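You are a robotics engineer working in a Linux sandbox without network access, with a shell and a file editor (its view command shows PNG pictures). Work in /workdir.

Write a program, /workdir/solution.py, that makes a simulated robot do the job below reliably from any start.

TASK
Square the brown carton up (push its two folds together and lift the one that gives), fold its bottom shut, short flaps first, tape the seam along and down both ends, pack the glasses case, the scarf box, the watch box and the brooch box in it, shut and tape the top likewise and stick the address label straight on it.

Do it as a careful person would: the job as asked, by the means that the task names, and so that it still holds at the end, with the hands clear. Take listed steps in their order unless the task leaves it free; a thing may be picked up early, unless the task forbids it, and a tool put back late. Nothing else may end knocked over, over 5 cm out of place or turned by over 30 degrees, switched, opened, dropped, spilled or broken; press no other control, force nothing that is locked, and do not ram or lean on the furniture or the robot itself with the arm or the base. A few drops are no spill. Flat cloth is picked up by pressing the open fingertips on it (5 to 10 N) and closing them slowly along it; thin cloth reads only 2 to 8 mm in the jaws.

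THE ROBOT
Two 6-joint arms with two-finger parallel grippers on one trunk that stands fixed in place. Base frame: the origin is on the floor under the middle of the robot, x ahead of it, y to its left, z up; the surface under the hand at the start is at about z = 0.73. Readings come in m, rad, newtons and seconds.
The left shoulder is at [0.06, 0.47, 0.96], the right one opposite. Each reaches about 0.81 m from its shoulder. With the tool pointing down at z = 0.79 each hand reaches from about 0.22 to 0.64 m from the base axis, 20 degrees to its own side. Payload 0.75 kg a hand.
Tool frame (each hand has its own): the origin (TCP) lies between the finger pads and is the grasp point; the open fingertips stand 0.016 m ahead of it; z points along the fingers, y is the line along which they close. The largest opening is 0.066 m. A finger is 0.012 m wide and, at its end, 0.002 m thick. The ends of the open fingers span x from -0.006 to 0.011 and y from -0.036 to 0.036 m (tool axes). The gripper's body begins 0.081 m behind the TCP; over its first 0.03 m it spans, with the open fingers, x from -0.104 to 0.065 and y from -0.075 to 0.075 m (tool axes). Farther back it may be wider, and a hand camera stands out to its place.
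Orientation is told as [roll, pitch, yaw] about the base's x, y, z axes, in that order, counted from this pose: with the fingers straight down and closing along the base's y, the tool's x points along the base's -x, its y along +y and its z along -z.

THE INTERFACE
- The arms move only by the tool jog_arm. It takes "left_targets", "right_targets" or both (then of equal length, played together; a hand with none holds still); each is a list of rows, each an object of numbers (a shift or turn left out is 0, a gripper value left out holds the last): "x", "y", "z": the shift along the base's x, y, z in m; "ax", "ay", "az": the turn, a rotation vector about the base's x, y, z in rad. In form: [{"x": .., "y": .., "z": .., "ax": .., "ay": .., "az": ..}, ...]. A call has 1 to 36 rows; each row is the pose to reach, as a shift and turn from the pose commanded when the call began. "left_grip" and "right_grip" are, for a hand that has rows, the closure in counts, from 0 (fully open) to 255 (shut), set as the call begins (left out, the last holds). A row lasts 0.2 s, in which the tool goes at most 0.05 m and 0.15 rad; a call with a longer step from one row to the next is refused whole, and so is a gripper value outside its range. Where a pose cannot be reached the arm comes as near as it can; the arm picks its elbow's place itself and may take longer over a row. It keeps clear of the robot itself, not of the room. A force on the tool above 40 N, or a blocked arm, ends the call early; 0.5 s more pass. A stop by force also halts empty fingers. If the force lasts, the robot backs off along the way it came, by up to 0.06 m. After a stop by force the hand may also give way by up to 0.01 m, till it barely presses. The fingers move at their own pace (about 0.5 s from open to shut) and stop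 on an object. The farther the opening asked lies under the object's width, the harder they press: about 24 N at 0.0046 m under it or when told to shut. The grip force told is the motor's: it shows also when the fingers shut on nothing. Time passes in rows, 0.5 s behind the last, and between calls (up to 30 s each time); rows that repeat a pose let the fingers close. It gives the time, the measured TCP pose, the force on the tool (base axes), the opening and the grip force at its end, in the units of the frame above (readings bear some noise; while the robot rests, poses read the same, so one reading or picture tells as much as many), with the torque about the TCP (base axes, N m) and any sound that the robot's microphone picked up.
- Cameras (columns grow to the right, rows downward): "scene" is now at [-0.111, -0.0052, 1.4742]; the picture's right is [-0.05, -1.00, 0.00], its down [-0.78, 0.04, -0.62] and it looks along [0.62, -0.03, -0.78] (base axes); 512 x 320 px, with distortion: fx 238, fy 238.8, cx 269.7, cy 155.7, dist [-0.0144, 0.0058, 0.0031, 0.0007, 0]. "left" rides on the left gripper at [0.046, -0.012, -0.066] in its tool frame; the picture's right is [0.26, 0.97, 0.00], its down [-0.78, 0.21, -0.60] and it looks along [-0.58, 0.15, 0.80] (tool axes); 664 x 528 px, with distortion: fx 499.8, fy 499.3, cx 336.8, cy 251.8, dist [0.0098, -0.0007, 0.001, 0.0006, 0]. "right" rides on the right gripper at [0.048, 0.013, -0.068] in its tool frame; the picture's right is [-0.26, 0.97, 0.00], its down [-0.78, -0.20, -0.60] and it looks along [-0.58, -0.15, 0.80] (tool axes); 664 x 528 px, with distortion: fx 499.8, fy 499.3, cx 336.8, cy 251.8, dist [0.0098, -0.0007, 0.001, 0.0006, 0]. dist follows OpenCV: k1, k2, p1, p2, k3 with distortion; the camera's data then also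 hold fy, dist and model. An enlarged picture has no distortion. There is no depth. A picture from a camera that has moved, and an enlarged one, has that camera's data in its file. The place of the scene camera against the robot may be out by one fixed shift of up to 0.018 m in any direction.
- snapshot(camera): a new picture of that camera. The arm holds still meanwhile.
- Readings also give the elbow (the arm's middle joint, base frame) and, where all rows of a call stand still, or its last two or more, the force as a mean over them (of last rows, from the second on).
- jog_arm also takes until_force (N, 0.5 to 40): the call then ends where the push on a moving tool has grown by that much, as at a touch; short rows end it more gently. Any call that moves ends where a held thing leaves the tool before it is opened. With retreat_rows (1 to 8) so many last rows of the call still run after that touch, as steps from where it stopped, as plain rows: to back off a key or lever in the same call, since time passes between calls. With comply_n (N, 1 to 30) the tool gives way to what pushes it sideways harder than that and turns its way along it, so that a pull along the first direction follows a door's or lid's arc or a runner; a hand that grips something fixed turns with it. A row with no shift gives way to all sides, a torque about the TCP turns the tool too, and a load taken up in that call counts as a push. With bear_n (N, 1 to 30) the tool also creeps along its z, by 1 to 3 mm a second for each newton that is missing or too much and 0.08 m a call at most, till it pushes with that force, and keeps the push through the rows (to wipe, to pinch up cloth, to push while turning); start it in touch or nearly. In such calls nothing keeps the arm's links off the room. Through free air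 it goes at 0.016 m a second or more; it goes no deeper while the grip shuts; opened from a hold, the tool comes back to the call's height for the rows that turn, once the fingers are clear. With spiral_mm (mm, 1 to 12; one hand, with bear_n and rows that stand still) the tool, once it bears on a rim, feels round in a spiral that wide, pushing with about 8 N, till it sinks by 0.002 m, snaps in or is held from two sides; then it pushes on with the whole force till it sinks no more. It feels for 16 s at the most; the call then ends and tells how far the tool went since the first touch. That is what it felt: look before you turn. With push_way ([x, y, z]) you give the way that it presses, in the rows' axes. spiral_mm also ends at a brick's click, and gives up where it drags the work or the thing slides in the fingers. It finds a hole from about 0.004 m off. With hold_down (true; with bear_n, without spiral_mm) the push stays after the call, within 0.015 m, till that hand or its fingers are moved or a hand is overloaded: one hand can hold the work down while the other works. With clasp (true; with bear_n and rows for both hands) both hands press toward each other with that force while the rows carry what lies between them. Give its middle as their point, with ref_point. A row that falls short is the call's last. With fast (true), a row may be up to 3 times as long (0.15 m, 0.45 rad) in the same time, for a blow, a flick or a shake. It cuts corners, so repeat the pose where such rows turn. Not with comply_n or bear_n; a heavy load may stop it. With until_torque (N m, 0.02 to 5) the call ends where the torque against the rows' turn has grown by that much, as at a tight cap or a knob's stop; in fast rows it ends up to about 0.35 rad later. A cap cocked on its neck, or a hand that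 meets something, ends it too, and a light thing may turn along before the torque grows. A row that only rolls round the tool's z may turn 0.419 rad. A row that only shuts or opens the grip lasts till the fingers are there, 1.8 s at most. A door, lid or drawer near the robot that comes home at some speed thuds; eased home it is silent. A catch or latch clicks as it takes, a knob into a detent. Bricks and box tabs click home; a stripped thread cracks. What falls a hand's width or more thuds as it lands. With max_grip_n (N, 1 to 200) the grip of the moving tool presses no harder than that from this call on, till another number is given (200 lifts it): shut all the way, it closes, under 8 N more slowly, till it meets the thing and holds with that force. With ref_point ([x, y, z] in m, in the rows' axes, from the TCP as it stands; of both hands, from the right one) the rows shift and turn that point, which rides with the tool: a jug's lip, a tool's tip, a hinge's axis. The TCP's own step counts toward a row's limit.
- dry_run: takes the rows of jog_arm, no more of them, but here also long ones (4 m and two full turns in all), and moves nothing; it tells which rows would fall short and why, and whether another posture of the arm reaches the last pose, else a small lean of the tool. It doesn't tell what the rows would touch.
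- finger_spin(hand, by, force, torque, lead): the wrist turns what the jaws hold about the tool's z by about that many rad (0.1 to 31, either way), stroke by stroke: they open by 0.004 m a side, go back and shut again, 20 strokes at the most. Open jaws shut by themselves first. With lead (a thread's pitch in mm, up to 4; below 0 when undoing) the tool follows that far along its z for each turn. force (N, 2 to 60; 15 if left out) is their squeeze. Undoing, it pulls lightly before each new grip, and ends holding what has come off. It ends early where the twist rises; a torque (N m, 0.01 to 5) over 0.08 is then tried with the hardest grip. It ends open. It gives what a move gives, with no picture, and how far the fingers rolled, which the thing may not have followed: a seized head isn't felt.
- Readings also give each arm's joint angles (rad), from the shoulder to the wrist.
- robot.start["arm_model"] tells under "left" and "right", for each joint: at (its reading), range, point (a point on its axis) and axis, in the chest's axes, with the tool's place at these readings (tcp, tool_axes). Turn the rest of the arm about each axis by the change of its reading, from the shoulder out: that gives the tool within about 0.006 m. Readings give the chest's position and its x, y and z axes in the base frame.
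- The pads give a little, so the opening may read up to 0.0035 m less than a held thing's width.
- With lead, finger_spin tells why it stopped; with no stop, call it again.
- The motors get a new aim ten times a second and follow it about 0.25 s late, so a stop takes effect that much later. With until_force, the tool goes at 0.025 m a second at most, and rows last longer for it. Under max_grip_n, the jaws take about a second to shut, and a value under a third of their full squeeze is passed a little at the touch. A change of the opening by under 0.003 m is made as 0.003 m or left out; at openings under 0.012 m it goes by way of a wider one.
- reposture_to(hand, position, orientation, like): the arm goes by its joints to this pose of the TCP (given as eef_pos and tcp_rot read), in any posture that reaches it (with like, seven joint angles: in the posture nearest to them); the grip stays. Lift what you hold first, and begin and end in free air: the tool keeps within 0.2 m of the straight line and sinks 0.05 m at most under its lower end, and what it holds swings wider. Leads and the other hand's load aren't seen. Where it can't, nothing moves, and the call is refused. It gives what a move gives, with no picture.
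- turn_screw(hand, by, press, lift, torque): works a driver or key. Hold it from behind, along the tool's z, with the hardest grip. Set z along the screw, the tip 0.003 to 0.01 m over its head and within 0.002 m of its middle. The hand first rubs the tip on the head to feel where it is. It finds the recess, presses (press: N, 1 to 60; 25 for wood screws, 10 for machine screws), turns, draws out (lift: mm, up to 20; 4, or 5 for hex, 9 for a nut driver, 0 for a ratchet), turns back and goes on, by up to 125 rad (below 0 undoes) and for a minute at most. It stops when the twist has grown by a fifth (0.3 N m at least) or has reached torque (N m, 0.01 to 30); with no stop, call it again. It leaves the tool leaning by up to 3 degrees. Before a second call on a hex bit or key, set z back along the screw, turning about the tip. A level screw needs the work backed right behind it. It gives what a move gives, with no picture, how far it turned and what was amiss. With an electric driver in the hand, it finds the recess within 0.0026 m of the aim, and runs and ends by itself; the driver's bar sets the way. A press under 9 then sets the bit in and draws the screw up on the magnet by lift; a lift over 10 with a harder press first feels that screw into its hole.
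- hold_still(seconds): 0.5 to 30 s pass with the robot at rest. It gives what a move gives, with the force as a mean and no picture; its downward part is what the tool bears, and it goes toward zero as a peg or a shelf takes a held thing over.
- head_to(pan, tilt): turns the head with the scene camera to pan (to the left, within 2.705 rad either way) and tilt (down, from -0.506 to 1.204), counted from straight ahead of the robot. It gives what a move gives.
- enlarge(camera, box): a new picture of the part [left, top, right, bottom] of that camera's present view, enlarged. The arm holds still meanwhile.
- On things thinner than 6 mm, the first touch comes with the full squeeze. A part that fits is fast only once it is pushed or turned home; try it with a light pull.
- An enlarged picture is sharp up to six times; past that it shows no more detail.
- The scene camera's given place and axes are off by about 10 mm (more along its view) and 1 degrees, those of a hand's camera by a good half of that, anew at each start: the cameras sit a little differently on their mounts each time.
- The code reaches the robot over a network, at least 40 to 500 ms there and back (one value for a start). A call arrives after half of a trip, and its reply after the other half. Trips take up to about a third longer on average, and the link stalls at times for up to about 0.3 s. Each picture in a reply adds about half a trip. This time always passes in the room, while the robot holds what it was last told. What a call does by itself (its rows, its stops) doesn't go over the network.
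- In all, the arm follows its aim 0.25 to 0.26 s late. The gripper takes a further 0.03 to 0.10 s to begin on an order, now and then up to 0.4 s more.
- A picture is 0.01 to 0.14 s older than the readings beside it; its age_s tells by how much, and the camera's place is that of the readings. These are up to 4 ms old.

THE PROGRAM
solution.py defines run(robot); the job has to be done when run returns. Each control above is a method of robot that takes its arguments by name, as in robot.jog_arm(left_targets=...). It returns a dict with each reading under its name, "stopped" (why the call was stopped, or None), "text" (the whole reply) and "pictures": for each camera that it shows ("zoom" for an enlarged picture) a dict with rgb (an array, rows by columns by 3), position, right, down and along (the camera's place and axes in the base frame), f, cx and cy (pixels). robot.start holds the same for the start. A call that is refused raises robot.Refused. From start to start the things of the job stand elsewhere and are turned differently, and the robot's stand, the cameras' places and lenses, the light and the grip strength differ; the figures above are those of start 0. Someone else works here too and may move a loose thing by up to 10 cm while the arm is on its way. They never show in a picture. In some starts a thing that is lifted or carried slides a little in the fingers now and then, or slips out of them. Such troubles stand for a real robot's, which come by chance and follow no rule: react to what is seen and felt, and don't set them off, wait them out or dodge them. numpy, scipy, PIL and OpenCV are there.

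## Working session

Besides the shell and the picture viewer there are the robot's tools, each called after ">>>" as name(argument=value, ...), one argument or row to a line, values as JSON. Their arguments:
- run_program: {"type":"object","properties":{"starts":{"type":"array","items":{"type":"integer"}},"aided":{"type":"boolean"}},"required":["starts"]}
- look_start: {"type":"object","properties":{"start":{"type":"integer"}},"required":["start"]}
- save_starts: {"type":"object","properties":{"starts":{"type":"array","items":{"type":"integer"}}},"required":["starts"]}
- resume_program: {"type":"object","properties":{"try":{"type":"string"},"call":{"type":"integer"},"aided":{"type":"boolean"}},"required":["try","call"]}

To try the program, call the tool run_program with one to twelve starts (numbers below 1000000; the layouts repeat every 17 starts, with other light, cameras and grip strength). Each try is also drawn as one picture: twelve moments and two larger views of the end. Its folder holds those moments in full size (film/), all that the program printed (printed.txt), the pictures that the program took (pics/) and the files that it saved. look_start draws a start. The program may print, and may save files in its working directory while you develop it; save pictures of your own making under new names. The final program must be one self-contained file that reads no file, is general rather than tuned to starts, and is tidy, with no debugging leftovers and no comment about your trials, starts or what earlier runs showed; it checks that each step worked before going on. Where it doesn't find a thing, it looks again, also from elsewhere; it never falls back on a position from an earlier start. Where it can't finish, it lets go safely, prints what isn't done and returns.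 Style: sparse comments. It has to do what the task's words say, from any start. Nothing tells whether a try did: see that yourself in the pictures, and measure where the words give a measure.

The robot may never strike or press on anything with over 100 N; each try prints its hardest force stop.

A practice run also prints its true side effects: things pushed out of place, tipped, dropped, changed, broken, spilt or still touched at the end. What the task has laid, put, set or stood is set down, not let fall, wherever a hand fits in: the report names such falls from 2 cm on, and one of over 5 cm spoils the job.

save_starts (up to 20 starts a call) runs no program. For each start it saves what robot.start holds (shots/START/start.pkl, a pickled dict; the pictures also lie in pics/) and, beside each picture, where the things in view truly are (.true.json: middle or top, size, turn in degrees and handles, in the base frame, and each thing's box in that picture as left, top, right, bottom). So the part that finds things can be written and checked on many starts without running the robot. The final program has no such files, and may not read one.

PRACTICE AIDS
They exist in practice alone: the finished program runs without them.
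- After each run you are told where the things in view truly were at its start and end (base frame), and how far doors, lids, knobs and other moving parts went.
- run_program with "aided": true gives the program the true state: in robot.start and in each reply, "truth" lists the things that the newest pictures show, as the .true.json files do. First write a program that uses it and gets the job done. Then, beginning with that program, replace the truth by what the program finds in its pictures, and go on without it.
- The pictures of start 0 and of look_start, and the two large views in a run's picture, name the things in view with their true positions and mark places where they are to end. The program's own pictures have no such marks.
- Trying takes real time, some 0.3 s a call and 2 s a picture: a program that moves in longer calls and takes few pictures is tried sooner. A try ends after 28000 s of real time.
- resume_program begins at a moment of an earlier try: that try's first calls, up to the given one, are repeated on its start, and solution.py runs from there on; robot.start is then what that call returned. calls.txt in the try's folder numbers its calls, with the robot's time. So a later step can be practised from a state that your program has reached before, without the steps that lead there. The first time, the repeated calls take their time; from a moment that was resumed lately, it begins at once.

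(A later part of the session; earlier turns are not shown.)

```bash
cd /workdir && cat src/45_things.py
```

```text
# The things of the job

LONG, SHORT, WALL, FLAP, BOARD = 0.24, 0.17, 0.101, 0.085, 0.0035
SIZES = {"glasses case": (0.145, 0.05, 0.036), "scarf box": (0.125, 0.052, 0.03),
         "watch box": (0.066, 0.054, 0.04), "brooch box": (0.05, 0.05, 0.028), "address label": (0.114, 0.076, 0.075)}
ITEMS = list(SIZES)[:4]
CARTON = "carton", "flaps"
FLAT, SQUARE = rad(2), rad(90)
CORNERS = vec([(a, b, c) for a in (-1, 1) for b in (-1, 1) for c in (-1, 1)])
RING = vec([heading(a) for a in np.arange(24) * np.pi / 12])


def rounded(half, radius):
    return np.vstack([CORNERS * (half - radius * cut) for cut in (*(1 - np.eye(3)), *(0.3 + 0.7 * np.eye(3)))])


class Sleeve:
    """The carton lying on its front wall: that wall's middle, the bearing of its left fold and how far it is opened."""

    def __init__(self, middle, yaw, angle):
        self.middle, self.yaw, self.angle = vec(middle[0], middle[1], TABLE), yaw, angle
        self.left, self.axis = heading(yaw), heading(yaw - np.pi / 2)
        self.rise = SHORT * (Z * np.sin(angle) - self.left * np.cos(angle))
        self.centre = self.middle + self.rise / 2 + Z * BOARD

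    def parts(self):
        low = [self.middle + self.left * s * (LONG / 2 + BOARD * np.sin(self.angle)) for s in (-1, 1)]
        return [prism(low + [p + self.rise + Z * 2 * BOARD for p in low], *[self.axis * s * (WALL / 2 + FLAP) for s in (-1, 1)])]

    def blocks(self):
        half = (LONG + abs(self.rise @ self.left)) / 2 + BOARD
        return dict.fromkeys(CARTON, block(self.centre, self.yaw, half, WALL / 2 + FLAP, TABLE + self.rise[2] + 2 * BOARD))

    def skin(self):
        """Points on its end walls and along its upper ridge."""
        return vec([self.middle + self.left * a * LONG / 2 + self.rise * t + self.axis * s * (WALL / 2 + FLAP) + Z * BOARD
                    for s in np.linspace(-1, 1, 10) for a, t in [(a, t) for a in (-1, 1) for t in (0, 0.2, 0.4, 0.7, 1)] + [(0, 0), (0, 1)]])


class Box:
    """The carton standing with an end up: middle, bearing of its long side and height of its rim.

    Its flaps, ahead, left, behind and right, are bent inward by so many degrees."""

    def __init__(self, middle, yaw, rim, flaps=(0, 0, 0, 0)):
        self.middle, self.yaw, self.rim, self.flaps = vec(middle[0], middle[1], 0), yaw, rim, vec(flaps)
        self.along, self.across = heading(yaw), heading(yaw + np.pi / 2)

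    def at(self, along, across, up=0.0):
        return self.middle + self.along * along + self.across * across + Z * (self.rim + up)

    def near_yaw(self, yaw):
        halves = int(round((yaw - self.yaw) / np.pi))
        return Box(self.middle, self.yaw + halves * np.pi, self.rim, np.roll(self.flaps, 2 * halves))

    def bent(self, short, long):
        return Box(self.middle, self.yaw, self.rim, (short, long, short, long))

    def parts(self):
        parts = [slab(self.middle, self.yaw, LONG + 2 * BOARD, SHORT + 2 * BOARD, TABLE, self.rim)]
        for k, a in enumerate(rad(self.flaps)):
            out, side = heading(self.yaw + k * np.pi / 2), heading(self.yaw + (k + 1) * np.pi / 2)
            depth, width = ((LONG, SHORT), (SHORT, LONG))[k % 2]
            hinge = self.at(0, 0, 0.004 * (k % 2 - 1)) + out * depth / 2
            edge = prism([hinge + side * s * (width / 2 - 0.002) for s in (-1, 1)], 0, BOARD * (out * np.cos(a) + Z * np.sin(a)))
            parts.append(prism(edge, 0, FLAP * (Z * np.cos(a) - out * np.sin(a))))
        return parts

    def blocks(self):
        a = rad(self.flaps)
        tops, out = FLAP * np.cos(np.clip(a, -1, np.pi / 2)) + 0.005, FLAP * np.sin(np.clip(-a, 0, 1)) + 0.005
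        return {"carton": block(self.middle, self.yaw, LONG / 2 + out[::2].max(), SHORT / 2 + 0.005, self.rim + tops.max()),
                "flaps": block(self.middle, self.yaw, LONG / 2 + 0.005, SHORT / 2 + out[1::2].max(), self.rim + tops[1::2].max())}


class Item:
    """A thing that lies on the table with its long side along yaw; for the label, on its feeder."""

    def __init__(self, name, middle, yaw):
        self.name, self.middle, self.yaw = name, vec(middle[0], middle[1], TABLE), yaw
        self.length, self.width, self.height = SIZES[name]

    def parts(self, grow=0.0):
        half = vec(self.length, self.width, self.height * (self.name in ITEMS)) / 2 + grow
        points = rounded(half, 0.012) if self.name == "glasses case" else CORNERS * half
        return [self.middle + Z * (self.height - half[2] + grow) + points @ rz(self.yaw).T]

    def block(self):
        return block(self.middle, self.yaw, self.length / 2, self.width / 2, TABLE + self.height)

    def blocks(self):
        if self.name in ITEMS:
            return {self.name: self.block()}
        return {self.name: self.block(), "feeder": block(self.middle + heading(self.yaw) * 0.026, self.yaw, 0.06, 0.06, TABLE + self.height)}


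# The tape gun's axes: u from handle to roller, v toward the roll, w along the roller; its origin is in the roller.

ROLLER = 0.0125
GUN_ROLL = prism(vec(-0.108, 0.058, 0) + 0.051 * RING, Z * 0.0245, -Z * 0.0245)
GUN_HUB = vec(-0.108, 0.058, 0.024) + 0.0365 * RING
GUN_HANDLE = vec(-0.233, 0.034, 0) + rounded(vec(0.064, 0.011, 0.016), 0.004)


class Gun:
    """The tape gun lying on its side."""

    def __init__(self, origin, yaw):
        self.origin, self.yaw = vec(origin[0], origin[1], TABLE + 0.029), yaw
        self.middle = self.origin + rz(yaw) @ vec(-0.17, 0.045, 0)

    def parts(self, *which):
        return [self.origin + p @ rz(self.yaw).T for p in which or (GUN_ROLL, GUN_HANDLE)]

    def blocks(self):
        return {name: block(self.origin + rz(self.yaw) @ vec(u, v, 0), self.yaw + a, du, dv, TABLE + top) for name, u, v, a, du, dv, top in
                (("roll", -0.108, 0.058, 0, 0.051, 0.036, 0.058), ("roll's sides", -0.108, 0.058, 0, 0.036, 0.051, 0.058),
                 ("nose", -0.03, 0.022, -0.5, 0.05, 0.022, 0.058), ("handle", -0.233, 0.034, 0, 0.064, 0.012, 0.046))}


def carton_evidence(rig, view):
    return evidence(rig, view, ["carton"], ["table", "white"])


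def spot_sleeve(rig, view, angles):
    def shape(x):
        return Sleeve(x, x[2], max(x[3], FLAT) if angle > FLAT else FLAT).parts()

    found = carton_evidence(rig, view)
    for angle in angles:
        for p in patches(view, found, TABLE + SHORT / 2 * np.sin(angle), 0.015)[:1]:
            x = fit([(view, found, shape)], (p[0], p[1] + SHORT / 2 * np.cos(angle), np.pi / 2, angle), (0.02, 0.02, 0.25, 0.25), 26)
            if min(likeness(view, found, shape(x)) - vec(0.955, 0.35)) > 0:
                return Sleeve(x, x[2], max(x[3], FLAT) if angle > FLAT else FLAT)
    return None


def spot_box(rig, views, guess, free):
    """Fits the carton's place and the free flaps, first near the guess and then farther off."""
    def build(x):
        flaps = guess.flaps.copy()
        flaps[free] = x[3:]
        return Box(x, x[2], guess.rim, flaps)

    def shape(x):
        return build(x).parts()

    layers = [(view, carton_evidence(rig, view), shape) for view in views]
    x = np.r_[guess.middle[:2], guess.yaw, guess.flaps[free]]
    for reach in (0.008, 0.03, 0.008):
        x = fit(layers, x, np.r_[reach, reach, reach * 6, np.full(len(free), 8)], 18 + 2 * len(free), stay=8)
        if min(likeness(*layers[0][:2], shape(x)) - vec(0.955, 0.3)) > 0:
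            return build(x)
    return None


def item_evidence(rig, view, name):
    if name in ITEMS:
        return evidence(rig, view, [name], ["table", "carton", "white"])
    white = (evidence(rig, view, ["white"]) > 0) & (tint(view.rgb)[..., 2] > rig.table_tint[view.name][2] - 0.25)
    return cv2.morphologyEx(white.astype(np.float32), cv2.MORPH_CLOSE, np.ones((7, 7), np.uint8)) * 2 - 1


def fit_item(layers, guess, reach=0.005):
    def shape(x):
        return Item(guess.name, x, x[2]).parts(x[3])

    x = fit([(view, found, shape) for view, found in layers], (*guess.middle[:2], guess.yaw, 0), (reach, reach, 0.12, 0.001))
    return Item(guess.name, x, wrap(x[2], np.pi)), likeness(*layers[0], shape(x)), abs(x[3])


def spot_item(rig, view, name):
    found, (length, width, height) = item_evidence(rig, view, name), SIZES[name]
    best, score = None, 0.8
    for p in patches(view, found, TABLE + height * (0.7 if name in ITEMS else 1), length * width * 0.3)[:6]:
        guess = max((Item(name, p, a) for a in np.arange(-8, 8) * np.pi / 16), key=lambda i: (found * outline(view, i.parts())).sum())
        item, (alike, seen), misfit = fit_item([(view, found)], guess)
        middle = outline(view, [slab(item.middle, item.yaw, 0.02, 0.02, TABLE + height, TABLE + height)]) > 0
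        solid = name != "glasses case" or (middle.any() and found[middle].mean() > 0.7)
        if solid and seen > 0.6 and misfit < 0.003 and alike - 20 * misfit > score:
            best, score = item, alike - 20 * misfit
    return best


def gun_layers(rig, view, place):
    return [(view, evidence(rig, view, ["red", "tape"]), lambda x: place(x, GUN_ROLL, GUN_HANDLE)),
            (view, evidence(rig, view, ["red"]), lambda x: place(x, GUN_HUB, GUN_HANDLE))]


def spot_gun(rig, view, guess=None):
    def build(x):
        return Gun(x[:2] + (rz(x[2]) @ vec(0.17, -0.045, 0))[:2], x[2])

    layers = gun_layers(rig, view, lambda x, *which: build(x).parts(*which))
    if guess:
        starts = [(*guess.middle[:2], guess.yaw)]
    else:
        reds = patches(view, layers[1][1], TABLE + 0.045, 0.001)[:4]
        starts = [(*(a + b)[:2] / 2, bearing(a - b) - 0.19) for a in reds for b in reds if 0.08 < norm(a - b) < 0.17]
    for start in starts:
        x = fit(layers, start, (0.006, 0.006, 0.06))
        if min(min(likeness(v, found, shape(x)) - vec(0.8, 0.3)) for v, found, shape in layers) > 0:
            return build(x)
    return None


def spot_clutter(rig, view, known):
    """Blocks round whatever else is on the table: low things, and the upright leaflets at the back."""
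    rest = 1 - cv2.dilate(outline(view, known), np.ones((7, 7), np.uint8))
    bare = evidence(rig, view, ["table", "carton"]) > 0.2
    grid = plane(vec(rig.edge + 0.02, -0.56, TABLE + 0.008), X * 0.004, Y * 0.004, int((0.95 - rig.edge) / 0.004), 280)
    taken = (view.sample(grid, (rest * ~bare).astype(np.uint8)) > 0) & view.sees(grid)
    taken = cv2.morphologyEx(taken.astype(np.uint8), cv2.MORPH_OPEN, np.ones((3, 3), np.uint8))
    blocks = {}
    for k, contour in enumerate(cv2.findContours(taken, cv2.RETR_EXTERNAL, cv2.CHAIN_APPROX_SIMPLE)[0]):
        (col, row), (width, depth), angle = cv2.minAreaRect(contour)
        tall = contour[:, 0, 1].max() == len(taken) - 1
        if width * depth > 60:
            blocks[f"clutter {k}"] = block(grid[0, 0] + 0.004 * vec(row, col, 0), -rad(angle), depth * 0.002, width * 0.002,
                                           TABLE + (0.26 if tall else 0.028))
    return blocks


def keep(rig, thing):
    rig.blocks.update(thing.blocks())
    return thing


def find_sleeve(rig, point, angles, free=()):
    return keep(rig, rig.search("carton", lambda view: spot_sleeve(rig, view, angles), point, 2.6, free))


def find_box(rig, guess, flaps=(), free=()):
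    return keep(rig, rig.search("carton", lambda view: spot_box(rig, [view], guess, list(flaps)), guess.at(0, 0, -0.03), 2.4, free))


def find_item(rig, name, point=vec(0.43, 0.13, TABLE), free=()):
    rough = rig.search(name, lambda view: spot_item(rig, view, name), point, 3, free)
    return keep(rig, spot_item(rig, rig.zoom(rough.middle + Z * rough.height, 6), name) or rough)


def find_gun(rig, point=vec(0.45, -0.55, TABLE), free=()):
    return keep(rig, rig.search("tape gun", lambda view: spot_gun(rig, view), point, 3.2, free))


def apart(a, b):
    """How far a thing's outline has moved."""
    return norm(a.middle - b.middle) + 0.08 * abs(wrap(a.yaw - b.yaw, np.pi))


def approach(thing, hover, find, within=0.006):
    """Brings the hands over a thing and looks again, until it is still where they are."""
    for _ in range(4):
        hover(thing)
        before, thing = thing, find(thing)
        if apart(before, thing) < within:
            return thing
    raise Failed("the thing does not stay where it is seen")


def take_stock(rig):
    """Calibrates the arms and cameras, and finds everything on the table."""
    views, spots = [], None
    for shift in (0, 0.12):
        views += survey(rig, shift)
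        spots = calibrate(rig, views)
        if spots is not None:
            break
    else:
        raise Failed("the cameras do not agree on what they see")
    rig.table_tint = {name: table_tint([v for v in views if v.name == name]) for name in rig.askew}
    view = rig.zoom(vec(0.45, -0.02, TABLE), 1.7)
    rig.edge = table_edge(rig, view)
    sleeve = find_sleeve(rig, vec(0.43, -0.22, TABLE), (FLAT, SQUARE), HANDS)
    things = [rig.search(name, lambda v: spot_item(rig, v, name), vec(0.45, 0.13, TABLE), 2.8, HANDS) for name in SIZES]
    logo = block(sleeve.middle - sleeve.left * SHORT, sleeve.yaw, 0.075, 0.03, TABLE + 0.0135)
    level(rig, views + [view], spots, [logo] + [t.block() for t in things])
    things = [keep(rig, t) for t in things] + [find_sleeve(rig, sleeve.centre, (FLAT, SQUARE), HANDS), find_gun(rig, free=HANDS)]
    feeder = rig.blocks["feeder"]
    known = [p for t in things for p in t.parts()] + [slab(feeder, feeder[2], 0.125, 0.125, TABLE, feeder[5])]
    rig.blocks.update(spot_clutter(rig, view, known))
    del rig.blocks["unseen"], rig.blocks["back"]
    return things[-2:]
```

```bash
cd /workdir && cat src/50_carton.py
```

```text
# Handling the carton

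HOLD = -0.05


def roomiest(hand, ways, enough=0.3):
    """Of several ways for a hand, the one that keeps its joints farthest from their ends."""
    def worth(way):
        q = vec([inverse(hand, *pose) for pose in way])
        jump = abs(np.diff(q, axis=0)).max() if len(q) > 1 else 0
        return min(min(slack(hand, pose) for pose in way), enough) - (jump > 2) - 0.02 * abs(q[:, 5]).max() * (enough > 0.2)
    return max(ways, key=worth)


def pusher(sleeve, angle, lean, push=0.0, press=0.0, clear=0.0, above=0.0):
    """The right hand with the sides of its fingers on the fold that rises."""
    left, a = sleeve.left, rad(angle)
    corner = sleeve.middle - left * (LONG / 2 + clear) + SHORT * (Z * np.sin(a) - left * np.cos(a)) + Z * (2 * BOARD + above)
    R = facing(slanted(-left, lean), left)
    return pressing("right", (corner - R @ vec(0.0095, 0, 0.005), R), unit(sleeve.middle + left * LONG / 2 - corner) * push - Z * press, corner)


def stopper(sleeve, push=0.0, press=0.0, clear=0.0, above=0.0, tilt=28):
    """The left hand with its tips on the table, against the fold that stays down."""
    point = sleeve.middle + sleeve.left * (LONG / 2 + 0.002 + clear) + Z * (0.001 + above)
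    R = facing(slanted(-sleeve.left, tilt), -sleeve.axis)
    return pressing("left", tip_at(point, R), -sleeve.left * push - Z * press, point)


def room_to_square(rig, sleeve):
    """The least gap between the other things and the hands or the carton, if it is squared here."""
    others = rig.others("table", *CARTON)
    upright = clasping(sleeve.middle + Z * 0.11, sleeve.left, LONG / 2 + 0.04, -Z, np.eye(3), 0 * Z)
    reach = [slack("left", stopper(sleeve, clear=0.014, above=0.1)), *[slack(h, upright[h]) for h in HANDS],
             *[slack("right", pusher(sleeve, *at)) for at in ((2, -7), (135, 41), (82, 20, 0, 0, 0, 0.07))]]
    return min((min(reach) - 0.08) * 0.1, clearance("left", stopper(sleeve, clear=0.01), others, hand_points(0)),
               clearance("right", pusher(sleeve, 2, -7, clear=0.01), others, hand_points(0.035)),
               *[gap_to_blocks(Sleeve(sleeve.middle, sleeve.yaw, rad(a)).skin(), 0, others) for a in (2, 20, 45, 90, 135)],
               (sleeve.middle[0] - rig.edge - 0.09) * 0.2, (0.3 - abs(sleeve.yaw - np.pi / 2)) * 0.1)


def better_place(rig, sleeve):
    """Where the flat carton can be dragged straight, with more room to square it; None if it has enough."""
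    room, others = room_to_square(rig, sleeve), rig.others("table", *CARTON)
    if room > 0.003:
        return None
    least = min(gap_to_blocks(sleeve.skin(), 0, [b for b in others if b is not ROOM["platform"]]), 0.004) - 0.002
    best, score = None, room + 0.002
    for move in itertools.product(np.arange(-0.06, 0.15, 0.02), np.arange(-0.06, 0.09, 0.015), rad(np.arange(-24, 25, 6))):
        def stage(t):
            return Sleeve(sleeve.middle + t * vec(move[0], move[1], 0), sleeve.yaw + t * move[2], FLAT)

        cost = 0.04 * apart(sleeve, stage(1))
        if 0.012 - cost > score and all(gap_to_blocks(stage(t).skin(), 0, [b for b in others if b is not ROOM["platform"]]) > least
                                        for t in (1, 0.25, 0.5, 0.75)):
            worth = min(room_to_square(rig, stage(1)), 0.012) - cost
            if worth > score:
                best, score = stage(1), worth
    return best


def drag(rig, sleeve, target):
    """Moves the flat carton with the fingertips of both hands pressed on it."""
    def hands(s, up=0.0, press=0.0):
        out = {}
        for hand, along, tilt in (("left", 0.08, 12), ("right", -0.15, 0)):
            point = s.middle + s.left * along + s.axis * 0.03 + Z * (0.008 + up)
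            out[hand] = pressing(hand, tip_at(point, facing(slanted(-s.left, tilt), SIDE[hand] * s.axis * -1)), -Z * press, point)
        return out

    sleeve = approach(sleeve, lambda s: rig.travel(hands(s, 0.05), grips=dict.fromkeys(HANDS, 0.02)),
                      lambda s: find_sleeve(rig, s.centre, [FLAT], HANDS))
    rig.lead([hands(sleeve, 0.012)], speed=0.02)
    rig.settle(*HANDS)
    rig.lead([hands(sleeve), hands(sleeve, 0, 5)], speed=0.008, rest=1)
    stages = [Sleeve(sleeve.middle + (target.middle - sleeve.middle) * t, sleeve.yaw + (target.yaw - sleeve.yaw) * t, FLAT)
              for t in np.linspace(0, 1, 6)]
    rig.lead([hands(s, 0, 5) for s in stages], speed=0.008, rest=3)
    rig.note("dragged")
    rig.lead([hands(target), hands(target, 0.06)], speed=0.015)


def raise_walls(rig, sleeve):
    """Pushes the two folds together and lifts the right one until the walls stand."""
    def hands(s, above):
        return {"left": stopper(s, clear=0.01, above=above), "right": pusher(s, np.degrees(s.angle), -7, clear=0.01, above=above)}

    s = approach(sleeve, lambda s: rig.travel(hands(s, 0.07), grips={"left": 0, "right": 0.035}),
                 lambda s: find_sleeve(rig, s.centre, [s.angle], HANDS))
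    angle = np.degrees(s.angle)
    rig.lead([hands(s, 0.02)])
    rig.settle(*HANDS)
    push = np.interp(angle, (2, 30), (11, 5))
    rig.follow({"left": [stopper(s, clear=0.01), stopper(s, 0, 7), stopper(s, push - 1, 7)],
                "right": [pusher(s, angle, -7, clear=0.01), pusher(s, angle, -7), pusher(s, angle, -7, push)]}, speed=0.008, rest=1)
    steps = [(max(a, angle), lean, min(f, push)) for a, lean, f in ((7, -7, 11), (12, -7, 10), (20, -7, 8), (30, -3, 6))]
    rig.follow({"left": [stopper(s, step[2], 7) for step in steps], "right": [pusher(s, *step) for step in steps]}, speed=0.008)
    rig.note("raised")
    if norm(rig.tip("left") - rig.tip("right")) > 0.403 and angle < 25:
        raise Failed("the folds do not give")
    rig.follow({"left": [stopper(s, 3, 6), stopper(s, 2, 3), stopper(s, 1, 0, -0.002, 0.012, 34), stopper(s, 1, 0, 0.001, 0.022, 40)],
                "right": [pusher(s, max(a, angle), lean, f) for a, lean, f in ((45, 6, 5), (60, 14, 5), (75, 22, 5), (88, 28, 4.5))]}, speed=0.012)
    rig.line("right", pusher(s, 90, 29, 2, 4))
    rig.line("left", stopper(s, 0, 0, 0.03, 0.04, 40), stopper(s, 0, 0, 0.1, 0.14, 40), stopper(s, 0, 0, 0.2, 0.2))
    return s


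def overbend(rig, sleeve, seconds):
    """Bends the walls past square for a while, so that they spring back to square."""
    def at(angle, *more, **options):
        return pusher(sleeve, angle, 25 + (angle - 72) / 4, *more, **options)

    rig.line("right", *[at(a, 2, 4) for a in (100, 110, 120, 128, 135)], speed=0.015, rest=2)
    rig.note("overbent")
    rig.robot.hold_still(seconds=seconds)
    rig.line("right", *[at(a, above=0.016 * min(1, (135 - a) / 25)) for a in (125, 110, 95, 85)], at(82, clear=0.04, above=0.07), speed=0.02)


def square_up(rig, sleeve):
    seconds, drags = 8, 0
    for _ in range(7):
        try:
            if sleeve.angle > rad(85):
                return sleeve
            target = sleeve.angle == FLAT and drags < 2 and better_place(rig, sleeve)
            if target:
                drags += 1
                drag(rig, sleeve, target)
            elif sleeve.angle < rad(65):
                overbend(rig, raise_walls(rig, sleeve), seconds)
            else:
                angle, seconds = np.degrees(sleeve.angle), min(2 * seconds, 30)
                rig.go("right", pusher(sleeve, angle, 22, clear=0.02, above=0.04), grip=0.035)
                rig.line("right", pusher(sleeve, angle, 22, clear=0.008), pusher(sleeve, angle + 3, 23, 1, 4), speed=0.01)
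                overbend(rig, sleeve, seconds)
                if seconds == 30:
                    return find_sleeve(rig, sleeve.centre, [SQUARE], HANDS)
            angles = (FLAT,) if target else (SQUARE, rad(35), FLAT)
        except Failed as trouble:
            print("Squaring again:", trouble)
            rig.withdraw(*HANDS)
            angles = FLAT, rad(35), SQUARE
        sleeve = find_sleeve(rig, sleeve.centre, angles, HANDS)
        rig.note(f"sleeve {np.degrees(sleeve.angle):.0f}")
    raise Failed("the carton does not open")


def clasping(centre, n, half, side, roll, offset, push=0.0):
    """Both hands' tips on two opposite walls: the shut left hand is the pivot, the open right one does the turning."""
    R = facing(n, roll @ side)
    axes = {"left": facing(slanted(heading(rad(-75)) - n, 76), -Z), "right": turn(R[:, 1] * -rad(14) * R[2, 0]) @ R}
    out = {}
    for hand, R in axes.items():
        point, inward = centre + SIDE[hand] * n * half + roll @ offset, -SIDE[hand] * n
        corner = R @ vec(0.0025, 0, 0) + inward * 0.0075 * abs(inward @ R[:, 0])
        out[hand] = pressing(hand, tip_at(point - corner, R), inward * push, point)
    return out


def clasp(rig, thing, find, grasp, half, offset, target, target_axis, angle, lift):
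    """Takes the carton between the hands, turns it about the line between them and sets it down.

    Grasp gives the carton's centre and the way to the left hand."""
    def hands(centre, n, gap, roll, push=0.0):
        return clasping(centre, n, half + gap, Z if abs(angle) > 2 else -Z, turn(n * roll), offset, push)

    def hover(thing):
        centre, n = grasp(thing)
        rig.travel(hands(centre + Z * 0.04, n, 0.035, 0), grips={"left": 0, "right": 0.06})

    push = 6
    middle, axis = grasp(approach(thing, hover, find))
    rig.lead([hands(middle, axis, 0.015, 0)], speed=0.02)
    rig.settle(*HANDS)
    rig.lead([hands(middle, axis, 0, 0, push)], speed=0.008, rest=1)
    rig.note("clasped")
    top = vec(target[0], target[1], lift)
    steps = [hands(middle + Z * 0.03, axis, 0, 0, push)]
    for t in np.linspace(0, 1, 1 + int(abs(angle) / rad(10)))[1:]:
        s = min(1, 0.3 + 0.7 * abs(angle) * t / rad(30))
        steps.append(hands(middle + (top - middle) * s, unit(axis + (target_axis - axis) * min(1, 2 * t)), 0, angle * t, push))
    rig.lead(steps, speed=0.02, swing=0.1, rest=1)
    rig.note("turned")
    rig.lead([hands(target, target_axis, 0, angle, push)], speed=0.012, rest=1)
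    rig.note("down")
    rig.lead([hands(target, target_axis, 0.012, angle)], speed=0.01)
    rig.lead([hands(target + Z * 0.04, target_axis, 0.05, angle)])


def stand_on_top(rig, sleeve, place):
    """Stands the squared carton on its top flaps, with its long side from left to right."""
    clasp(rig, sleeve, lambda s: find_sleeve(rig, s.centre, [SQUARE], HANDS), lambda s: (s.centre, s.left), LONG / 2 + BOARD, Z * 0.02,
          vec(place[0], place[1], TABLE + FLAP + WALL / 2), Y, np.pi / 2, 0.91)
    return find_box(rig, Box(place, np.pi / 2, TABLE + FLAP + WALL + 0.001), free=HANDS)


def turn_over(rig, box, place):
    clasp(rig, box, lambda b: find_box(rig, b, free=HANDS), lambda b: (b.at(0, 0, -WALL / 2), b.across), SHORT / 2 + BOARD, -Z * 0.022,
          place.at(0, 0, 0.003 - WALL / 2), place.across, -np.pi, 0.925)
    return find_box(rig, place, free=HANDS)


def flap_way(hand, hinge, inward, arc, fingers, opening=FULL, side=1):
    """Poses that lead the leading fingertip round a hinge: (angle from upright, radius, force).

    The finger is on the flap's outside for side 1 and on its inside for side -1."""
    ways = []
    for sign in (1, -1):
        R = facing(fingers, sign * np.cross(Z, inward))
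        finger = R @ vec(0.003, (opening / 2 + 0.001) * np.sign(R[:, 1] @ inward), 0.016)
        way = []
        for angle, radius, force in arc:
            out, onward = Z * np.cos(rad(angle)) + inward * np.sin(rad(angle)), inward * np.cos(rad(angle)) - Z * np.sin(rad(angle))
            point = hinge + out * radius - onward * BOARD * (side > 0)
            way.append(pressing(hand, (point - finger, R), onward * force * side, point))
        ways.append(way)
    return roomiest(hand, ways)


def splay_long_flaps(rig, box):
    """Bends both long flaps outward, so that the hand fits between them. Their edges need not slide on the fingers."""
    def ways(box):
        out = {}
        for hand, tilt in (("left", 35), ("right", 25)):
            tips = [FLAP * heading(-rad(a)) - 0.018 * heading(-rad(max(a, tilt + 5))) for a in (-12, 0, 15, 30, 45, 60, 72, 82)]
            arc = [(np.degrees(bearing(t)), norm(t), 1.5 * (i > 1)) for i, t in enumerate(tips)]
            out[hand] = flap_way(hand, box.at(0, SIDE[hand] * SHORT / 2), -SIDE[hand] * box.across, arc,
                                 slanted(-SIDE[hand] * box.across, tilt), 0.045, -1)
        return out

    def hover(box):
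        rig.travel({h: (w[0][0] - w[0][1][:, 2] * 0.05, w[0][1]) for h, w in ways(box).items()}, grips=dict.fromkeys(HANDS, 0.045))

    for _ in range(3):
        box = approach(box, hover, lambda b: find_box(rig, b, (1, 3), HANDS))
        rig.settle(*HANDS)
        rig.follow(ways(box), speed=0.012, rest=2)
        rig.note("splayed")
        rig.robot.hold_still(seconds=8)
        rig.follow({h: [w[-2], w[-3], (w[-3][0] + Z * 0.07, w[-3][1])] for h, w in ways(box).items()}, speed=0.015)
        keep(rig, box.bent(0, -45))
        rig.park(*HANDS)
        box = find_box(rig, box.bent(0, -35), (1, 3), HANDS)
        if box.flaps[1::2].max() < -25:
            return box
    raise Failed("the long flaps do not stay apart")


def fold_short_flaps(rig, box, packed):
    """Both short flaps at once, so that the carton stays put, and well past flat, so that they stay down."""
    depth, aside, opening = (124, 0.03, 0) if packed else (138, 0, FULL)
    arc = [(-18, 0.11, 0) if packed else (-35, 0.075, 0), (-15, 0.055, 0)]
    arc += [(a, 0.045, 2) for a in range(0, depth - 4, 15)] + [(depth, 0.045, 5)]

    def ways(box):
        box = box.near_yaw(rad(130))
        fingers = {h: slanted(-SIDE[h] * box.along, 40) for h in HANDS}
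        if packed:
            fingers = {"left": slanted(box.across - 0.5 * box.along, 38), "right": slanted(box.along, 8)}
        return {h: flap_way(h, box.at(SIDE[h] * LONG / 2, aside, -0.004), -SIDE[h] * box.along, arc, fingers[h], opening) for h in HANDS}

    def hover(box):
        rig.travel({h: w[0] for h, w in ways(box).items()}, grips=dict.fromkeys(HANDS, opening))

    for _ in range(2):
        box = approach(box, hover, lambda b: find_box(rig, b, free=HANDS))
        rig.follow({h: w[1:2] for h, w in ways(box).items()})
        rig.settle(*HANDS)
        rig.follow({h: w[2:] for h, w in ways(box).items()}, speed=0.01, rest=2)
        rig.note("bent")
        rig.robot.hold_still(seconds=10)
        rig.follow({h: [(w[-1][0] + Z * 0.05, w[-1][1]), (w[0][0] + Z * 0.03, w[0][1])] for h, w in ways(box).items()}, speed=0.02)
        box = find_box(rig, Box(box.middle, box.yaw, box.rim, (75, box.flaps[1], 75, box.flaps[3])), (0, 2), HANDS)
        rig.note(f"shorts {box.flaps.round()}")
        if box.flaps[::2].min() > 40:
            return Box(box.middle, box.yaw, box.rim, (80, box.flaps[1], 80, box.flaps[3]))
    raise Failed("the short flaps do not stay down")


def slide(rig, box, target, flap):
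    """Pinches an upright flap, given by the way from the middle to it, and slides the carton to the target."""
    def way(box):
        stages = [Box(box.middle + (target.middle - box.middle) * t, box.yaw + wrap(target.yaw - box.yaw) * t, box.rim)
                  for t in np.linspace(0, 1, 10)]
        return roomiest("right", [[(b.at(flap[0] * (LONG + BOARD) / 2, flap[1] * (SHORT + BOARD) / 2, FLAP - 0.022),
                                    facing(-Z, sign * (b.across if flap[0] else b.along))) for b in stages] for sign in (1, -1)])

    def hover(box):
        p, R = way(box)[0]
        rig.go("right", (p + Z * 0.06, R), grip=0.05)

    for _ in range(3):
        box = approach(box, hover, lambda b: find_box(rig, b, free=["right"]))
        rig.line("right", way(box)[0], speed=0.02)
        rig.settle("right")
        rig.grip("right", 0, max_grip_n=200)
        rig.line("right", *[(p + Z * 0.003, R) for p, R in way(box)], speed=0.012, swing=0.08)
        rig.settle("right")
        rig.note("swung")
        rig.grip("right", 0.04)
        rig.shift("right", Z * 0.06)
        box = find_box(rig, Box(target.middle, target.yaw, box.rim, box.flaps), free=["right"])
        if apart(box, target) < 0.016:
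            return box
    raise Failed("the carton does not follow the hand")


def on_seam(box, along, across=0.0, up=0.0, force=0 * Z):
    """The open left hand with its fingertips astride the seam."""
    way = unit(box.along - box.across)
    point = box.at(along, across, BOARD + 0.004 + up)
    return pressing("left", tip_at(point, facing(slanted(way, 42), -way)), force, point)


def fold_long_flaps(rig, box, along=-0.025):
    """The left hand folds its flap while the right one holds the short flaps down. Then the other flap follows,
    and the left hand ends up holding both."""
    def on_flap(angle, radius):
        return radius * np.sin(rad(angle)) - BOARD * np.cos(rad(angle)), radius * np.cos(rad(angle)) + BOARD * np.sin(rad(angle))

    def right(inward, up, push=1.5, press=0.0, along=along):
        point = box.at(along, inward - SHORT / 2 - 0.008, up + 0.003)
        return pressing("right", tip_at(point, facing(slanted(box.across, 35), box.across)), box.across * push - Z * press, point)

    def left(inward, up, push=2.0, press=0.0):
        return on_seam(box, along, SHORT / 2 + 0.031 - inward, up - BOARD, -box.across * push - Z * press)

    def wedge(back, up, push=0.0):
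        point = box.at(0, SHORT / 2 - 0.004 - back, up)
        return pressing("right", tip_at(point, facing(slanted(box.across, 56), -box.across)), box.across * push, point)

    def hover(seen):
        nonlocal box
        box = seen
        rig.travel({"left": left(*outside), "right": wedge(0.05, 0.11)}, grips=dict.fromkeys(HANDS, FULL))

    splayed = box.flaps[1::2].min() < -15
    outside = (-0.085 if splayed else -0.035, 0.055, 0)
    arc = [on_flap(a, 0.07) for a in (-45, -30, -15, 0, 15, 30, 44)[0 if splayed else 2:]]
    box = approach(box.near_yaw(0), hover, lambda b: find_box(rig, b, free=HANDS))
    rig.line("right", wedge(0.012, 0.04), speed=0.02)
    rig.settle(*HANDS)
    rig.line("right", wedge(0.008, 0), wedge(0.002, -0.018), speed=0.01, rest=1)
    rig.note("wedged")
    rig.follow({"left": [left(*s) for s in arc], "right": [wedge(0.002, -0.018, 2 * (i > 0)) for i in range(len(arc))]}, speed=0.012)
    rig.follow({"left": [left(*arc[-1], 3, 1.5)], "right": [wedge(0.002, -0.018, 3)]}, rest=12)
    rig.grip("right", 0.02)
    rig.note("left half")
    rig.follow({"left": [left(*on_flap(a, 0.07), 1, 2) for a in (52, 60, 68)],
                "right": [wedge(0.015, -0.01), wedge(0.04, 0.005), wedge(0.075, 0.028)]}, speed=0.012)
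    rig.follow({"left": [left(*on_flap(a, 0.07), 0, f) for a, f in ((76, 3), (85, 5), (90, 8))],
                "right": [wedge(0.11, 0.06), wedge(0.14, 0.09), wedge(0.17, 0.12)]}, speed=0.012)
    rig.note("left flat")
    if rig.tip("left")[2] > box.rim + 0.02:
        raise Failed("the first long flap does not go down")
    box = find_box(rig, Box(box.middle, box.yaw, box.rim, (90, 90, 90, box.flaps[3])), [3])
    rig.go("right", right(*outside), grip=FULL)
    rig.line("left", left(0.065, BOARD, 0, 8), speed=0.01)
    rig.line("right", *[right(*s) for s in arc], speed=0.012)
    rig.line("right", *[right(*on_flap(a, 0.062), *more) for a, *more in ((60, 1, 2, 0.0), (75, 0.5, 4, 0.03), (90, 0, 9, 0.055))],
             speed=0.012, rest=3)
    rig.note("folded")
    box = find_box(rig, box.bent(90, 90))
    rig.line("left", left(0.07, BOARD + 0.004, 0, 3), on_seam(box, HOLD + 0.015, 0.02, 0.005, -box.across - Z * 2),
             on_seam(box, HOLD, 0, 0.004, -box.across - Z * 2), speed=0.01, rest=1)
    rig.settle("left", within=0.006)
    rig.line("left", on_seam(box, HOLD, force=-Z * 9), speed=0.01, rest=1)
    rig.line("right", right(0.06, 0.04, 0, 0, 0.055), right(-0.03, 0.08, 0, 0, 0.055))
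    rig.note("held")
    return find_box(rig, box)
```

```bash
cd /workdir && cat src/60_tape.py src/70_pack.py src/80_label.py
```

```text
# Taping. The gun's axes: u from handle to roller, v toward the roll, w along the roller; its origin is in the roller.

ROLLER = 0.0125
GUN_GRIP = vec(-0.193, 0.034, -0.009)
GUN_DROOP = rad(45)
GUN_BALLS = vec((0, 0, 0, 0.03), (-0.05, 0.02, 0, 0.03), (-0.108, 0.06, 0, 0.06), (-0.2, 0.034, 0, 0.022), (-0.28, 0.034, 0, 0.022))


def hold_gun(rig, origin, axes):
    rig.gun = origin, axes
    rig.load["right"] = [np.c_[origin + GUN_BALLS[:, :3] @ axes.T, GUN_BALLS[:, 3]]]
    rig.weight["right"] = 3.0, origin + axes @ vec(-0.12, 0.05, 0)


def gun_grasp(origin, yaw):
    """The hand on the lying gun's handle, and lifted off it."""
    point = origin + rz(yaw) @ GUN_GRIP
    return roomiest("right", [[(point + Z * up, rz(yaw + rad(skew) + np.pi) @ DOWN) for up in (0, 0.15)] for skew in (0, -4, 4, -8, 8)], 0.12)


def gun_arc(origin, yaw):
    """The hand on the gun's handle, from lying flat to raised about the nose, and lifted off."""
    (p, R), _ = gun_grasp(origin, yaw)
    nose = origin + rz(yaw) @ vec(0.005, 0, -0.029)
    way = [(nose + turn(heading(yaw + np.pi / 2) * rad(a)) @ (p - nose), R) for a in (0, 7, 15, 25, 35, 45)]
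    return way + [(way[-1][0] + Z * 0.04, R)]


def fetch_gun(rig, origin, yaw):
    """In a light grip the gun's nose stays down as the handle is raised, until the handle rests against the gripper's body."""
    way = gun_arc(origin, yaw)
    p, R = way[0]
    rig.go("right", (p + Z * 0.08, R), grip=0.055)
    rig.line("right", (p + Z * 0.015, R), speed=0.02)
    rig.settle("right")
    rig.line("right", way[0], speed=0.01)
    rig.grip("right", 0, rest=6, max_grip_n=12)
    print(rig.now["right_grip_force"], rig.width("right"))
    rig.weight["right"] = 1.5, np.zeros(3)
    rig.line("right", *way[1:-1], (way[-2][0] + Z * 0.008, R), speed=0.012)
    rig.grip("right", 0, rest=6, max_grip_n=200)
    print(rig.now["right_grip_force"], rig.width("right"))
    axes = ry(-GUN_DROOP) @ DOWN @ rz(np.pi)
    hold_gun(rig, axes.T @ -GUN_GRIP, axes.T)
    rig.line("right", way[-1], speed=0.02)


def rolling(rig, box, along, up, pitch, twist=0.0, ahead=0.0, press=0.0):
    """The roller's axis across the seam and the gun's nose down by pitch, when its load twists it in the jaws."""
    u = box.along * np.cos(rad(pitch)) - Z * np.sin(rad(pitch))
    axes, point = np.c_[u, np.cross(-box.across, u), -box.across], box.at(along, 0, up)
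    grip, axes = point + axes @ GUN_GRIP, axes @ rz(-rad(twist))
    R = axes @ rig.gun[1].T
    return pressing("right", (grip - axes @ GUN_GRIP - R @ rig.gun[0], R), box.along * ahead - Z * press, point)


def beside_seam(box, along, up=0.0, force=0 * Z):
    """The open left hand with both fingertips on the left flap, out of the gun's way."""
    way = unit(box.along * 0.3 - box.across)
    R = facing(way * np.sin(rad(45)) - Z * np.cos(rad(45)), way)
    point = box.at(along, 0.062, BOARD + 0.004 + up)
    return pressing("left", tip_at(point, R), force, point)


def tape_seam(rig, box):
    """Rolls up the far end, along the seam and down the near end, and cuts. The left hand holds the flaps until the tape does."""
    end, top = LONG / 2 + BOARD + ROLLER, BOARD + ROLLER

    def roll(*steps, speed=0.007, **options):
        rig.line("right", *[rolling(rig, box, *s) for s in steps], speed=speed, swing=0.06, **options)
        rig.note("roll", 3)
        gshow(rig, box)

    rig.go("right", rolling(rig, box, 0.16, 0.05, 90), pace=0.6)
    measure_hold(rig)
    box = find_box(rig, box)
    box = Box(box.middle + box.across * BIAS, box.yaw, box.rim)
    roll((end + 0.025, 0.03, 90), (end + 0.025, -0.055, 90), speed=0.015)
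    rig.settle("right")
    roll((end, -0.055, 90), (end, -0.055, 90, 2, -3.5), (end, -0.03, 90, 2, -3.5), (end, -0.005, 90, 2, -3), speed=0.005)
    roll((end, 0.008, 90, 2, -2), (end, top + 0.002, 90, 2, -1, -1), (end - 0.015, top + 0.002, 90, 2), (end - 0.025, top, 88, 2, -1, 4),
         speed=0.005)
    roll((0.03, top, 80, 2, -1, 4))
    rig.line("left", on_seam(box, HOLD), on_seam(box, HOLD - 0.01, 0.02, 0.03), on_seam(box, HOLD - 0.03, 0.1, 0.05), speed=0.02)
    rig.go("left", beside_seam(box, 0, 0.04))
    rig.settle("left")
    rig.line("left", beside_seam(box, 0), beside_seam(box, 0, force=-Z * 9), speed=0.01)
    roll((-0.03, top, 60, 2, -1, 4), (-0.1, top, 35, 2, -1, 4))
    roll((0.01 - end, top, 33, 3, -1, 3), (-end - 0.012, top, 30, 3), (-end - 0.012, -0.008, 30), (-end, -0.008, 30, -1, 4), speed=0.005)
    roll((-end, -0.05, 30, -1, 4, 1), speed=0.005)
    roll((-end, -0.05, 50, -2, 4, 1), speed=0.005)
    roll((-end - 0.04, -0.045, 50), (-end - 0.05, 0.06, 50), speed=0.015)
    rig.line("left", beside_seam(box, 0), beside_seam(box, 0, 0.05))


def put_gun_back(rig, origin, yaw):
    """Sets the sunken nose down first and lays the handle down round it."""
    way = gun_arc(origin, yaw)[::-1]
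    rig.go("right", way[0], pace=0.6)
    rig.line("right", way[1], speed=0.01)
    rig.weight["right"] = 0.0, np.zeros(3)
    rig.line("right", *way[2:], speed=0.01, rest=1, max_grip_n=12)
    rig.grip("right", 0.05, max_grip_n=200)
    rig.load["right"] = ()
    rig.shift("right", Z * 0.08, speed=0.02)


# Packing

SLOTS = {"glasses case": (-0.035, 0.034), "scarf box": (-0.042, -0.034), "watch box": (0.07, -0.034), "brooch box": (0.078, 0.034)}
ITEM_GRIP = 8
FLOOR = TABLE + 2 * BOARD


class OldItem:
    def outline(self, grow=0.0):
        u, v = np.meshgrid(np.linspace(-1, 1, 7) * (self.length / 2 + grow), np.linspace(-1, 1, 3) * (self.width / 2 + grow))
        return self.middle + u.reshape(-1, 1) * heading(self.yaw) + v.reshape(-1, 1) * heading(self.yaw + np.pi / 2)

    def grasp(self, turned, tilt, offset=0.0, skew=0.0, roll=0.0):
        """The hand on it, leaning by tilt toward its camera's side. Skew and roll go when the jaws shut."""
        R = rz(self.yaw + turned + skew + np.pi) @ DOWN @ ry(tilt) @ rx(roll)
        pad = self.middle + heading(self.yaw + turned) * offset + Z * (self.height - 0.012)
        return pad - 0.008 * R[:, 2], R

    def holds(self, tilts, loose):
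        turns = np.arange(0, 2 * np.pi, np.pi / 2 if self.length == self.width else np.pi)
        misfits = [(0, 0, 0)]
        if loose:
            misfits = [(o, rad(s), rad(r)) for o in ((0, -0.02, 0.02, -0.04, 0.04) if self.length > 0.1 else (0,))
                       for s in (0, -12, 12) for r in (0, -7, 7, -13, 13)]
        return sorted(((t, rad(a), *m) for t in turns for a in tilts for m in misfits),
                      key=lambda h: abs(h[1]) + 15 * abs(h[2]) + 2 * abs(h[3]) + 3 * abs(h[4]))


def fits(hand, pose, blocks, margin=0.003):
    """Whether the hand can come straight down to this pose."""
    if min(slack(hand, (pose[0] + Z * up, pose[1])) for up in (0, 0.07)) < 0.06:
        return False
    centres, radii = balls(hand, inverse(hand, *pose))
    centres = np.vstack([pose[0] + HAND_POINTS[:, :3] @ pose[1].T, centres[0, len(HAND_BALLS):]])
    return gap_to_blocks(centres, np.r_[HAND_POINTS[:, 3], radii[len(HAND_BALLS):]], blocks) > margin


def packing_hold(item, blocks):
    holds = item.holds((0, 10, 20), False)[::1 if item.length > 0.1 else -1]
    return next((h for h in holds if fits("right", item.grasp(*h), blocks)), None)


def relay(item, blocks, later, edge):
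    """A hand, its hold and a free place for the item, from where the right hand can pack it among the later blocks."""
    places = [Item(item.name, (x, y), a) for x in np.arange(edge + 0.035, 0.47, 0.02) for y in np.arange(-0.02, 0.17, 0.02)
              for a in np.arange(0, np.pi, np.pi / 8)]
    places.sort(key=lambda p: norm((p.middle - vec(edge + 0.06, 0.06, TABLE)) * (1, 0.7, 0)))
    standing = [b for b in blocks + later if b[5] > TABLE]
    places = [p for p in places if p.outline()[:, 0].min() > edge - 0.02 and gap_to_blocks(p.outline(), 0.014, standing) > 0]
    good = {}
    for loose in (False, True):
        for hand in HANDS:
            for hold in item.holds((0, 10, -10, 20, -20, 30, -30, -40), loose):
                if not fits(hand, item.grasp(*hold), blocks, 0.003 - 0.004 * loose):
                    continue
                for k, place in enumerate(places):
                    if k not in good:
                        good[k] = packing_hold(place, later) is not None
                    for flip in (0, np.pi) if good[k] else ():
                        if fits(hand, place.grasp(hold[0] + flip, *hold[1:3]), blocks):
                            return hand, hold, Item(item.name, place.middle, place.yaw + flip)
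    return None


def corners_in_hand(item, hold):
    p, R = item.grasp(*hold[:3])
    low = item.outline()[[0, 6, 14, 20]]
    return (np.vstack([low, low + Z * item.height]) - p) @ R


def slot_pose(box, item, hold):
    """The hand leans away from the walls: the long things go to the near end and the small ones to the far end."""
    along, across = SLOTS[item.name]
    small = along > 0
    R = turn(box.along * rad(12) * np.sign(across)) @ rz(box.yaw + np.pi * small) @ DOWN @ ry(max(hold[1], rad(21) * small))
    corners = corners_in_hand(item, hold) @ R.T
    point = box.at(along, across) - corners.mean(0)
    return vec(point[0], point[1], FLOOR + 0.004 - corners[:, 2].min()), R


def take(rig, hand, item, hold):
    p, R = item.grasp(*hold)
    rig.go(hand, (p + Z * 0.07, R), grip=FULL)
    rig.line(hand, (p + Z * 0.03, R), speed=0.02)
    rig.settle(hand, within=0.0015)
    rig.line(hand, (p + Z * 0.01, R), speed=0.01)
    rig.note("touch")
    rig.line(hand, (p, R), speed=0.01)
    rig.grip(hand, 0, rest=8, max_grip_n=ITEM_GRIP)
    rig.note("gripped")
    corners = corners_in_hand(item, hold)
    middles = [corners[[0, 2, 4, 6]].mean(0), corners.mean(0), corners[[1, 3, 5, 7]].mean(0)]
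    rig.load[hand] = [np.c_[middles, np.full(3, 0.03)]]
    rig.line(hand, (p + Z * 0.07, R), speed=0.015)
    rig.note("lifted")


def let_go(rig, hand, item):
    rig.grip(hand, min(item.width + 0.009, FULL), rest=3)
    rig.load[hand] = ()


def put_down(rig, hand, place, hold):
    p, R = place.grasp(*hold[:3])
    rig.go(hand, (p + Z * 0.07, R), pace=0.7)
    rig.line(hand, (p + Z * 0.015, R), speed=0.015)
    rig.settle(hand)
    rig.line(hand, (p + Z * 0.001, R), speed=0.008)
    let_go(rig, hand, place)
    rig.line(hand, (p + Z * 0.07, R), speed=0.02)


def put_in(rig, box, item, hold):
    p, R = slot_pose(box, item, hold)
    middle = box.at(-0.1 * 0 + 0.6 * SLOTS[item.name][0], 0.3 * SLOTS[item.name][1])
    high = vec(p[0], p[1], 0) + middle - box.at(*SLOTS[item.name]) + Z * (box.rim + FLAP + 0.06), R
    rig.go("right", high, pace=0.7)
    rig.settle("right")
    rig.line("right", (high[0] - Z * 0.09, R), (p + Z * 0.05, R), speed=0.015)
    rig.settle("right")
    rig.line("right", (p, R), speed=0.008, rest=1)
    rig.note("in")
    let_go(rig, "right", item)
    rig.note("released")
    rig.line("right", (p + Z * 0.04, R), (high[0] - Z * 0.09, R), high, speed=0.02)


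def pack(rig, box, fixed, edge):
    left = set(SIZES)
    while left:
        items = find_items(rig, left)
        rig.blocks.update(box.splayed())

        def blocks(name):
            return list(ROOM.values()) + fixed + list(box.splayed().values()) + [i.block() for n, i in items.items() if n != name]

        order = sorted(items.values(), key=lambda i: norm(i.middle - vec(edge + 0.04, 0.05, TABLE)))
        item = next((i for i in order if packing_hold(i, blocks(i.name))), None)
        if item:
            hold = packing_hold(item, blocks(item.name))
            print("pack", item.name, np.degrees(hold))
            rig.park("left")
            take(rig, "right", item, hold)
            box = find_box(rig, box)
            put_in(rig, box, item, hold)
            left.discard(item.name)
            rig.park("right")
            continue
        item, plan = next(((i, plan) for i in order if (plan := relay(i, blocks(i.name), blocks(i.name), edge))), (None, None))
        if not plan:
            raise Failed("no way to take the " + " or the ".join(left))
        hand, hold, place = plan
        print("relay", item.name, hand, np.degrees(hold), place.middle, np.degrees(place.yaw))
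        take(rig, hand, item, hold)
        put_down(rig, hand, place, hold)
        rig.park(hand)
    return box


# Labelling

LABEL = 0.114, 0.076
LABEL_HEIGHT = 0.805
LABEL_ASIDE = 0.04


def label_pinch(middle, yaw, skew, back=0.0, up=0.0, pitch=28):
    """The left hand with its jaws over and under the near end of a level label, whose cross axis stays level in them."""
    R = rz(yaw) @ ry(rad(pitch)) @ rz(skew) @ facing(X, Y)
    p, R = tip_at(middle - heading(yaw) * (LABEL[0] / 2 - 0.013 + back) + Z * up, R)
    return p - R[:, 0] * 0.0025, R


def stick_label(rig, box, middle, yaw):
    target = box.at(0, LABEL_ASIDE, BOARD)
    skew = max(rad(np.arange(-25, 6, 5)), key=lambda s: min(slack("left", label_pinch(*at, s, back, up)) for at in ((middle, yaw), (target, box.yaw))
                                                            for back, up in ((0, 0), (0.05, 0), (0, 0.1))))
    print("skew", np.degrees(skew))

    def take(*a, **k):
        return label_pinch(middle, yaw, skew, *a, **k)

    def lay(*a, **k):
        return label_pinch(target, box.yaw, skew, *a, **k)

    def press(along, up, force=0.0):
        point = target + box.along * along + Z * up
        return pressing("right", tip_at(point, facing(-Z, -box.along)), -Z * force, point)

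    rig.go("left", take(0.05, 0.005), grip=0.03)
    rig.line("left", take(0.025, -0.002), speed=0.02)
    rig.settle("left", within=0.001)
    rig.line("left", take(0, -0.002), speed=0.01, rest=1)
    rig.grip("left", 0, rest=5, max_grip_n=200)
    lshow(rig, "shut")
    rig.line("left", take(0, 0.03), take(0.01, 0.1), speed=0.01)
    lshow(rig, "up")
    rig.go("left", lay(-0.028, 0.1), pace=0.6)
    rig.peer("right", target + Z * 0.03, [target - box.across * 0.2 + box.along * 0.04 + Z * 0.08])
    rig.line("left", lay(-0.028, 0.075), speed=0.01)
    rig.settle("left", within=0.001)
    for step in ((-0.026, 0.062), (-0.016, 0.045), (-0.005, 0.025), (0, 0.008)):
        rig.line("left", lay(*step), speed=0.005, rest=1)
        rig.look("right")
        lshow(rig, str(step))
    mark(rig, "label laid")
    rig.go("right", press(0.04, 0.04), grip=0.045)
    rig.settle("right")
    rig.line("right", press(0.04, 0), press(0.04, 0, 6), speed=0.008, rest=3)
    lshow(rig, "pressed")
    rig.line("left", lay(0, 0.012), grip=0.008, rest=3)
    lshow(rig, "opened")
    rig.line("left", lay(0.03, 0.012), speed=0.005, rest=1)
    lshow(rig, "out")
    rig.line("left", lay(0.05, 0.06), speed=0.02)
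    rig.park("left")
    for along in (0.02, 0, -0.02, -0.04):
        rig.line("right", press(along + 0.02, 0.008), press(along, 0.008), press(along, 0), press(along, 0, 6), speed=0.01, rest=2)
        lshow(rig, "press", "right")
    rig.line("right", press(-0.04, 0), press(-0.04, 0.06), speed=0.02)
    rig.park("right")
    rig.zoom(target, 5)
```

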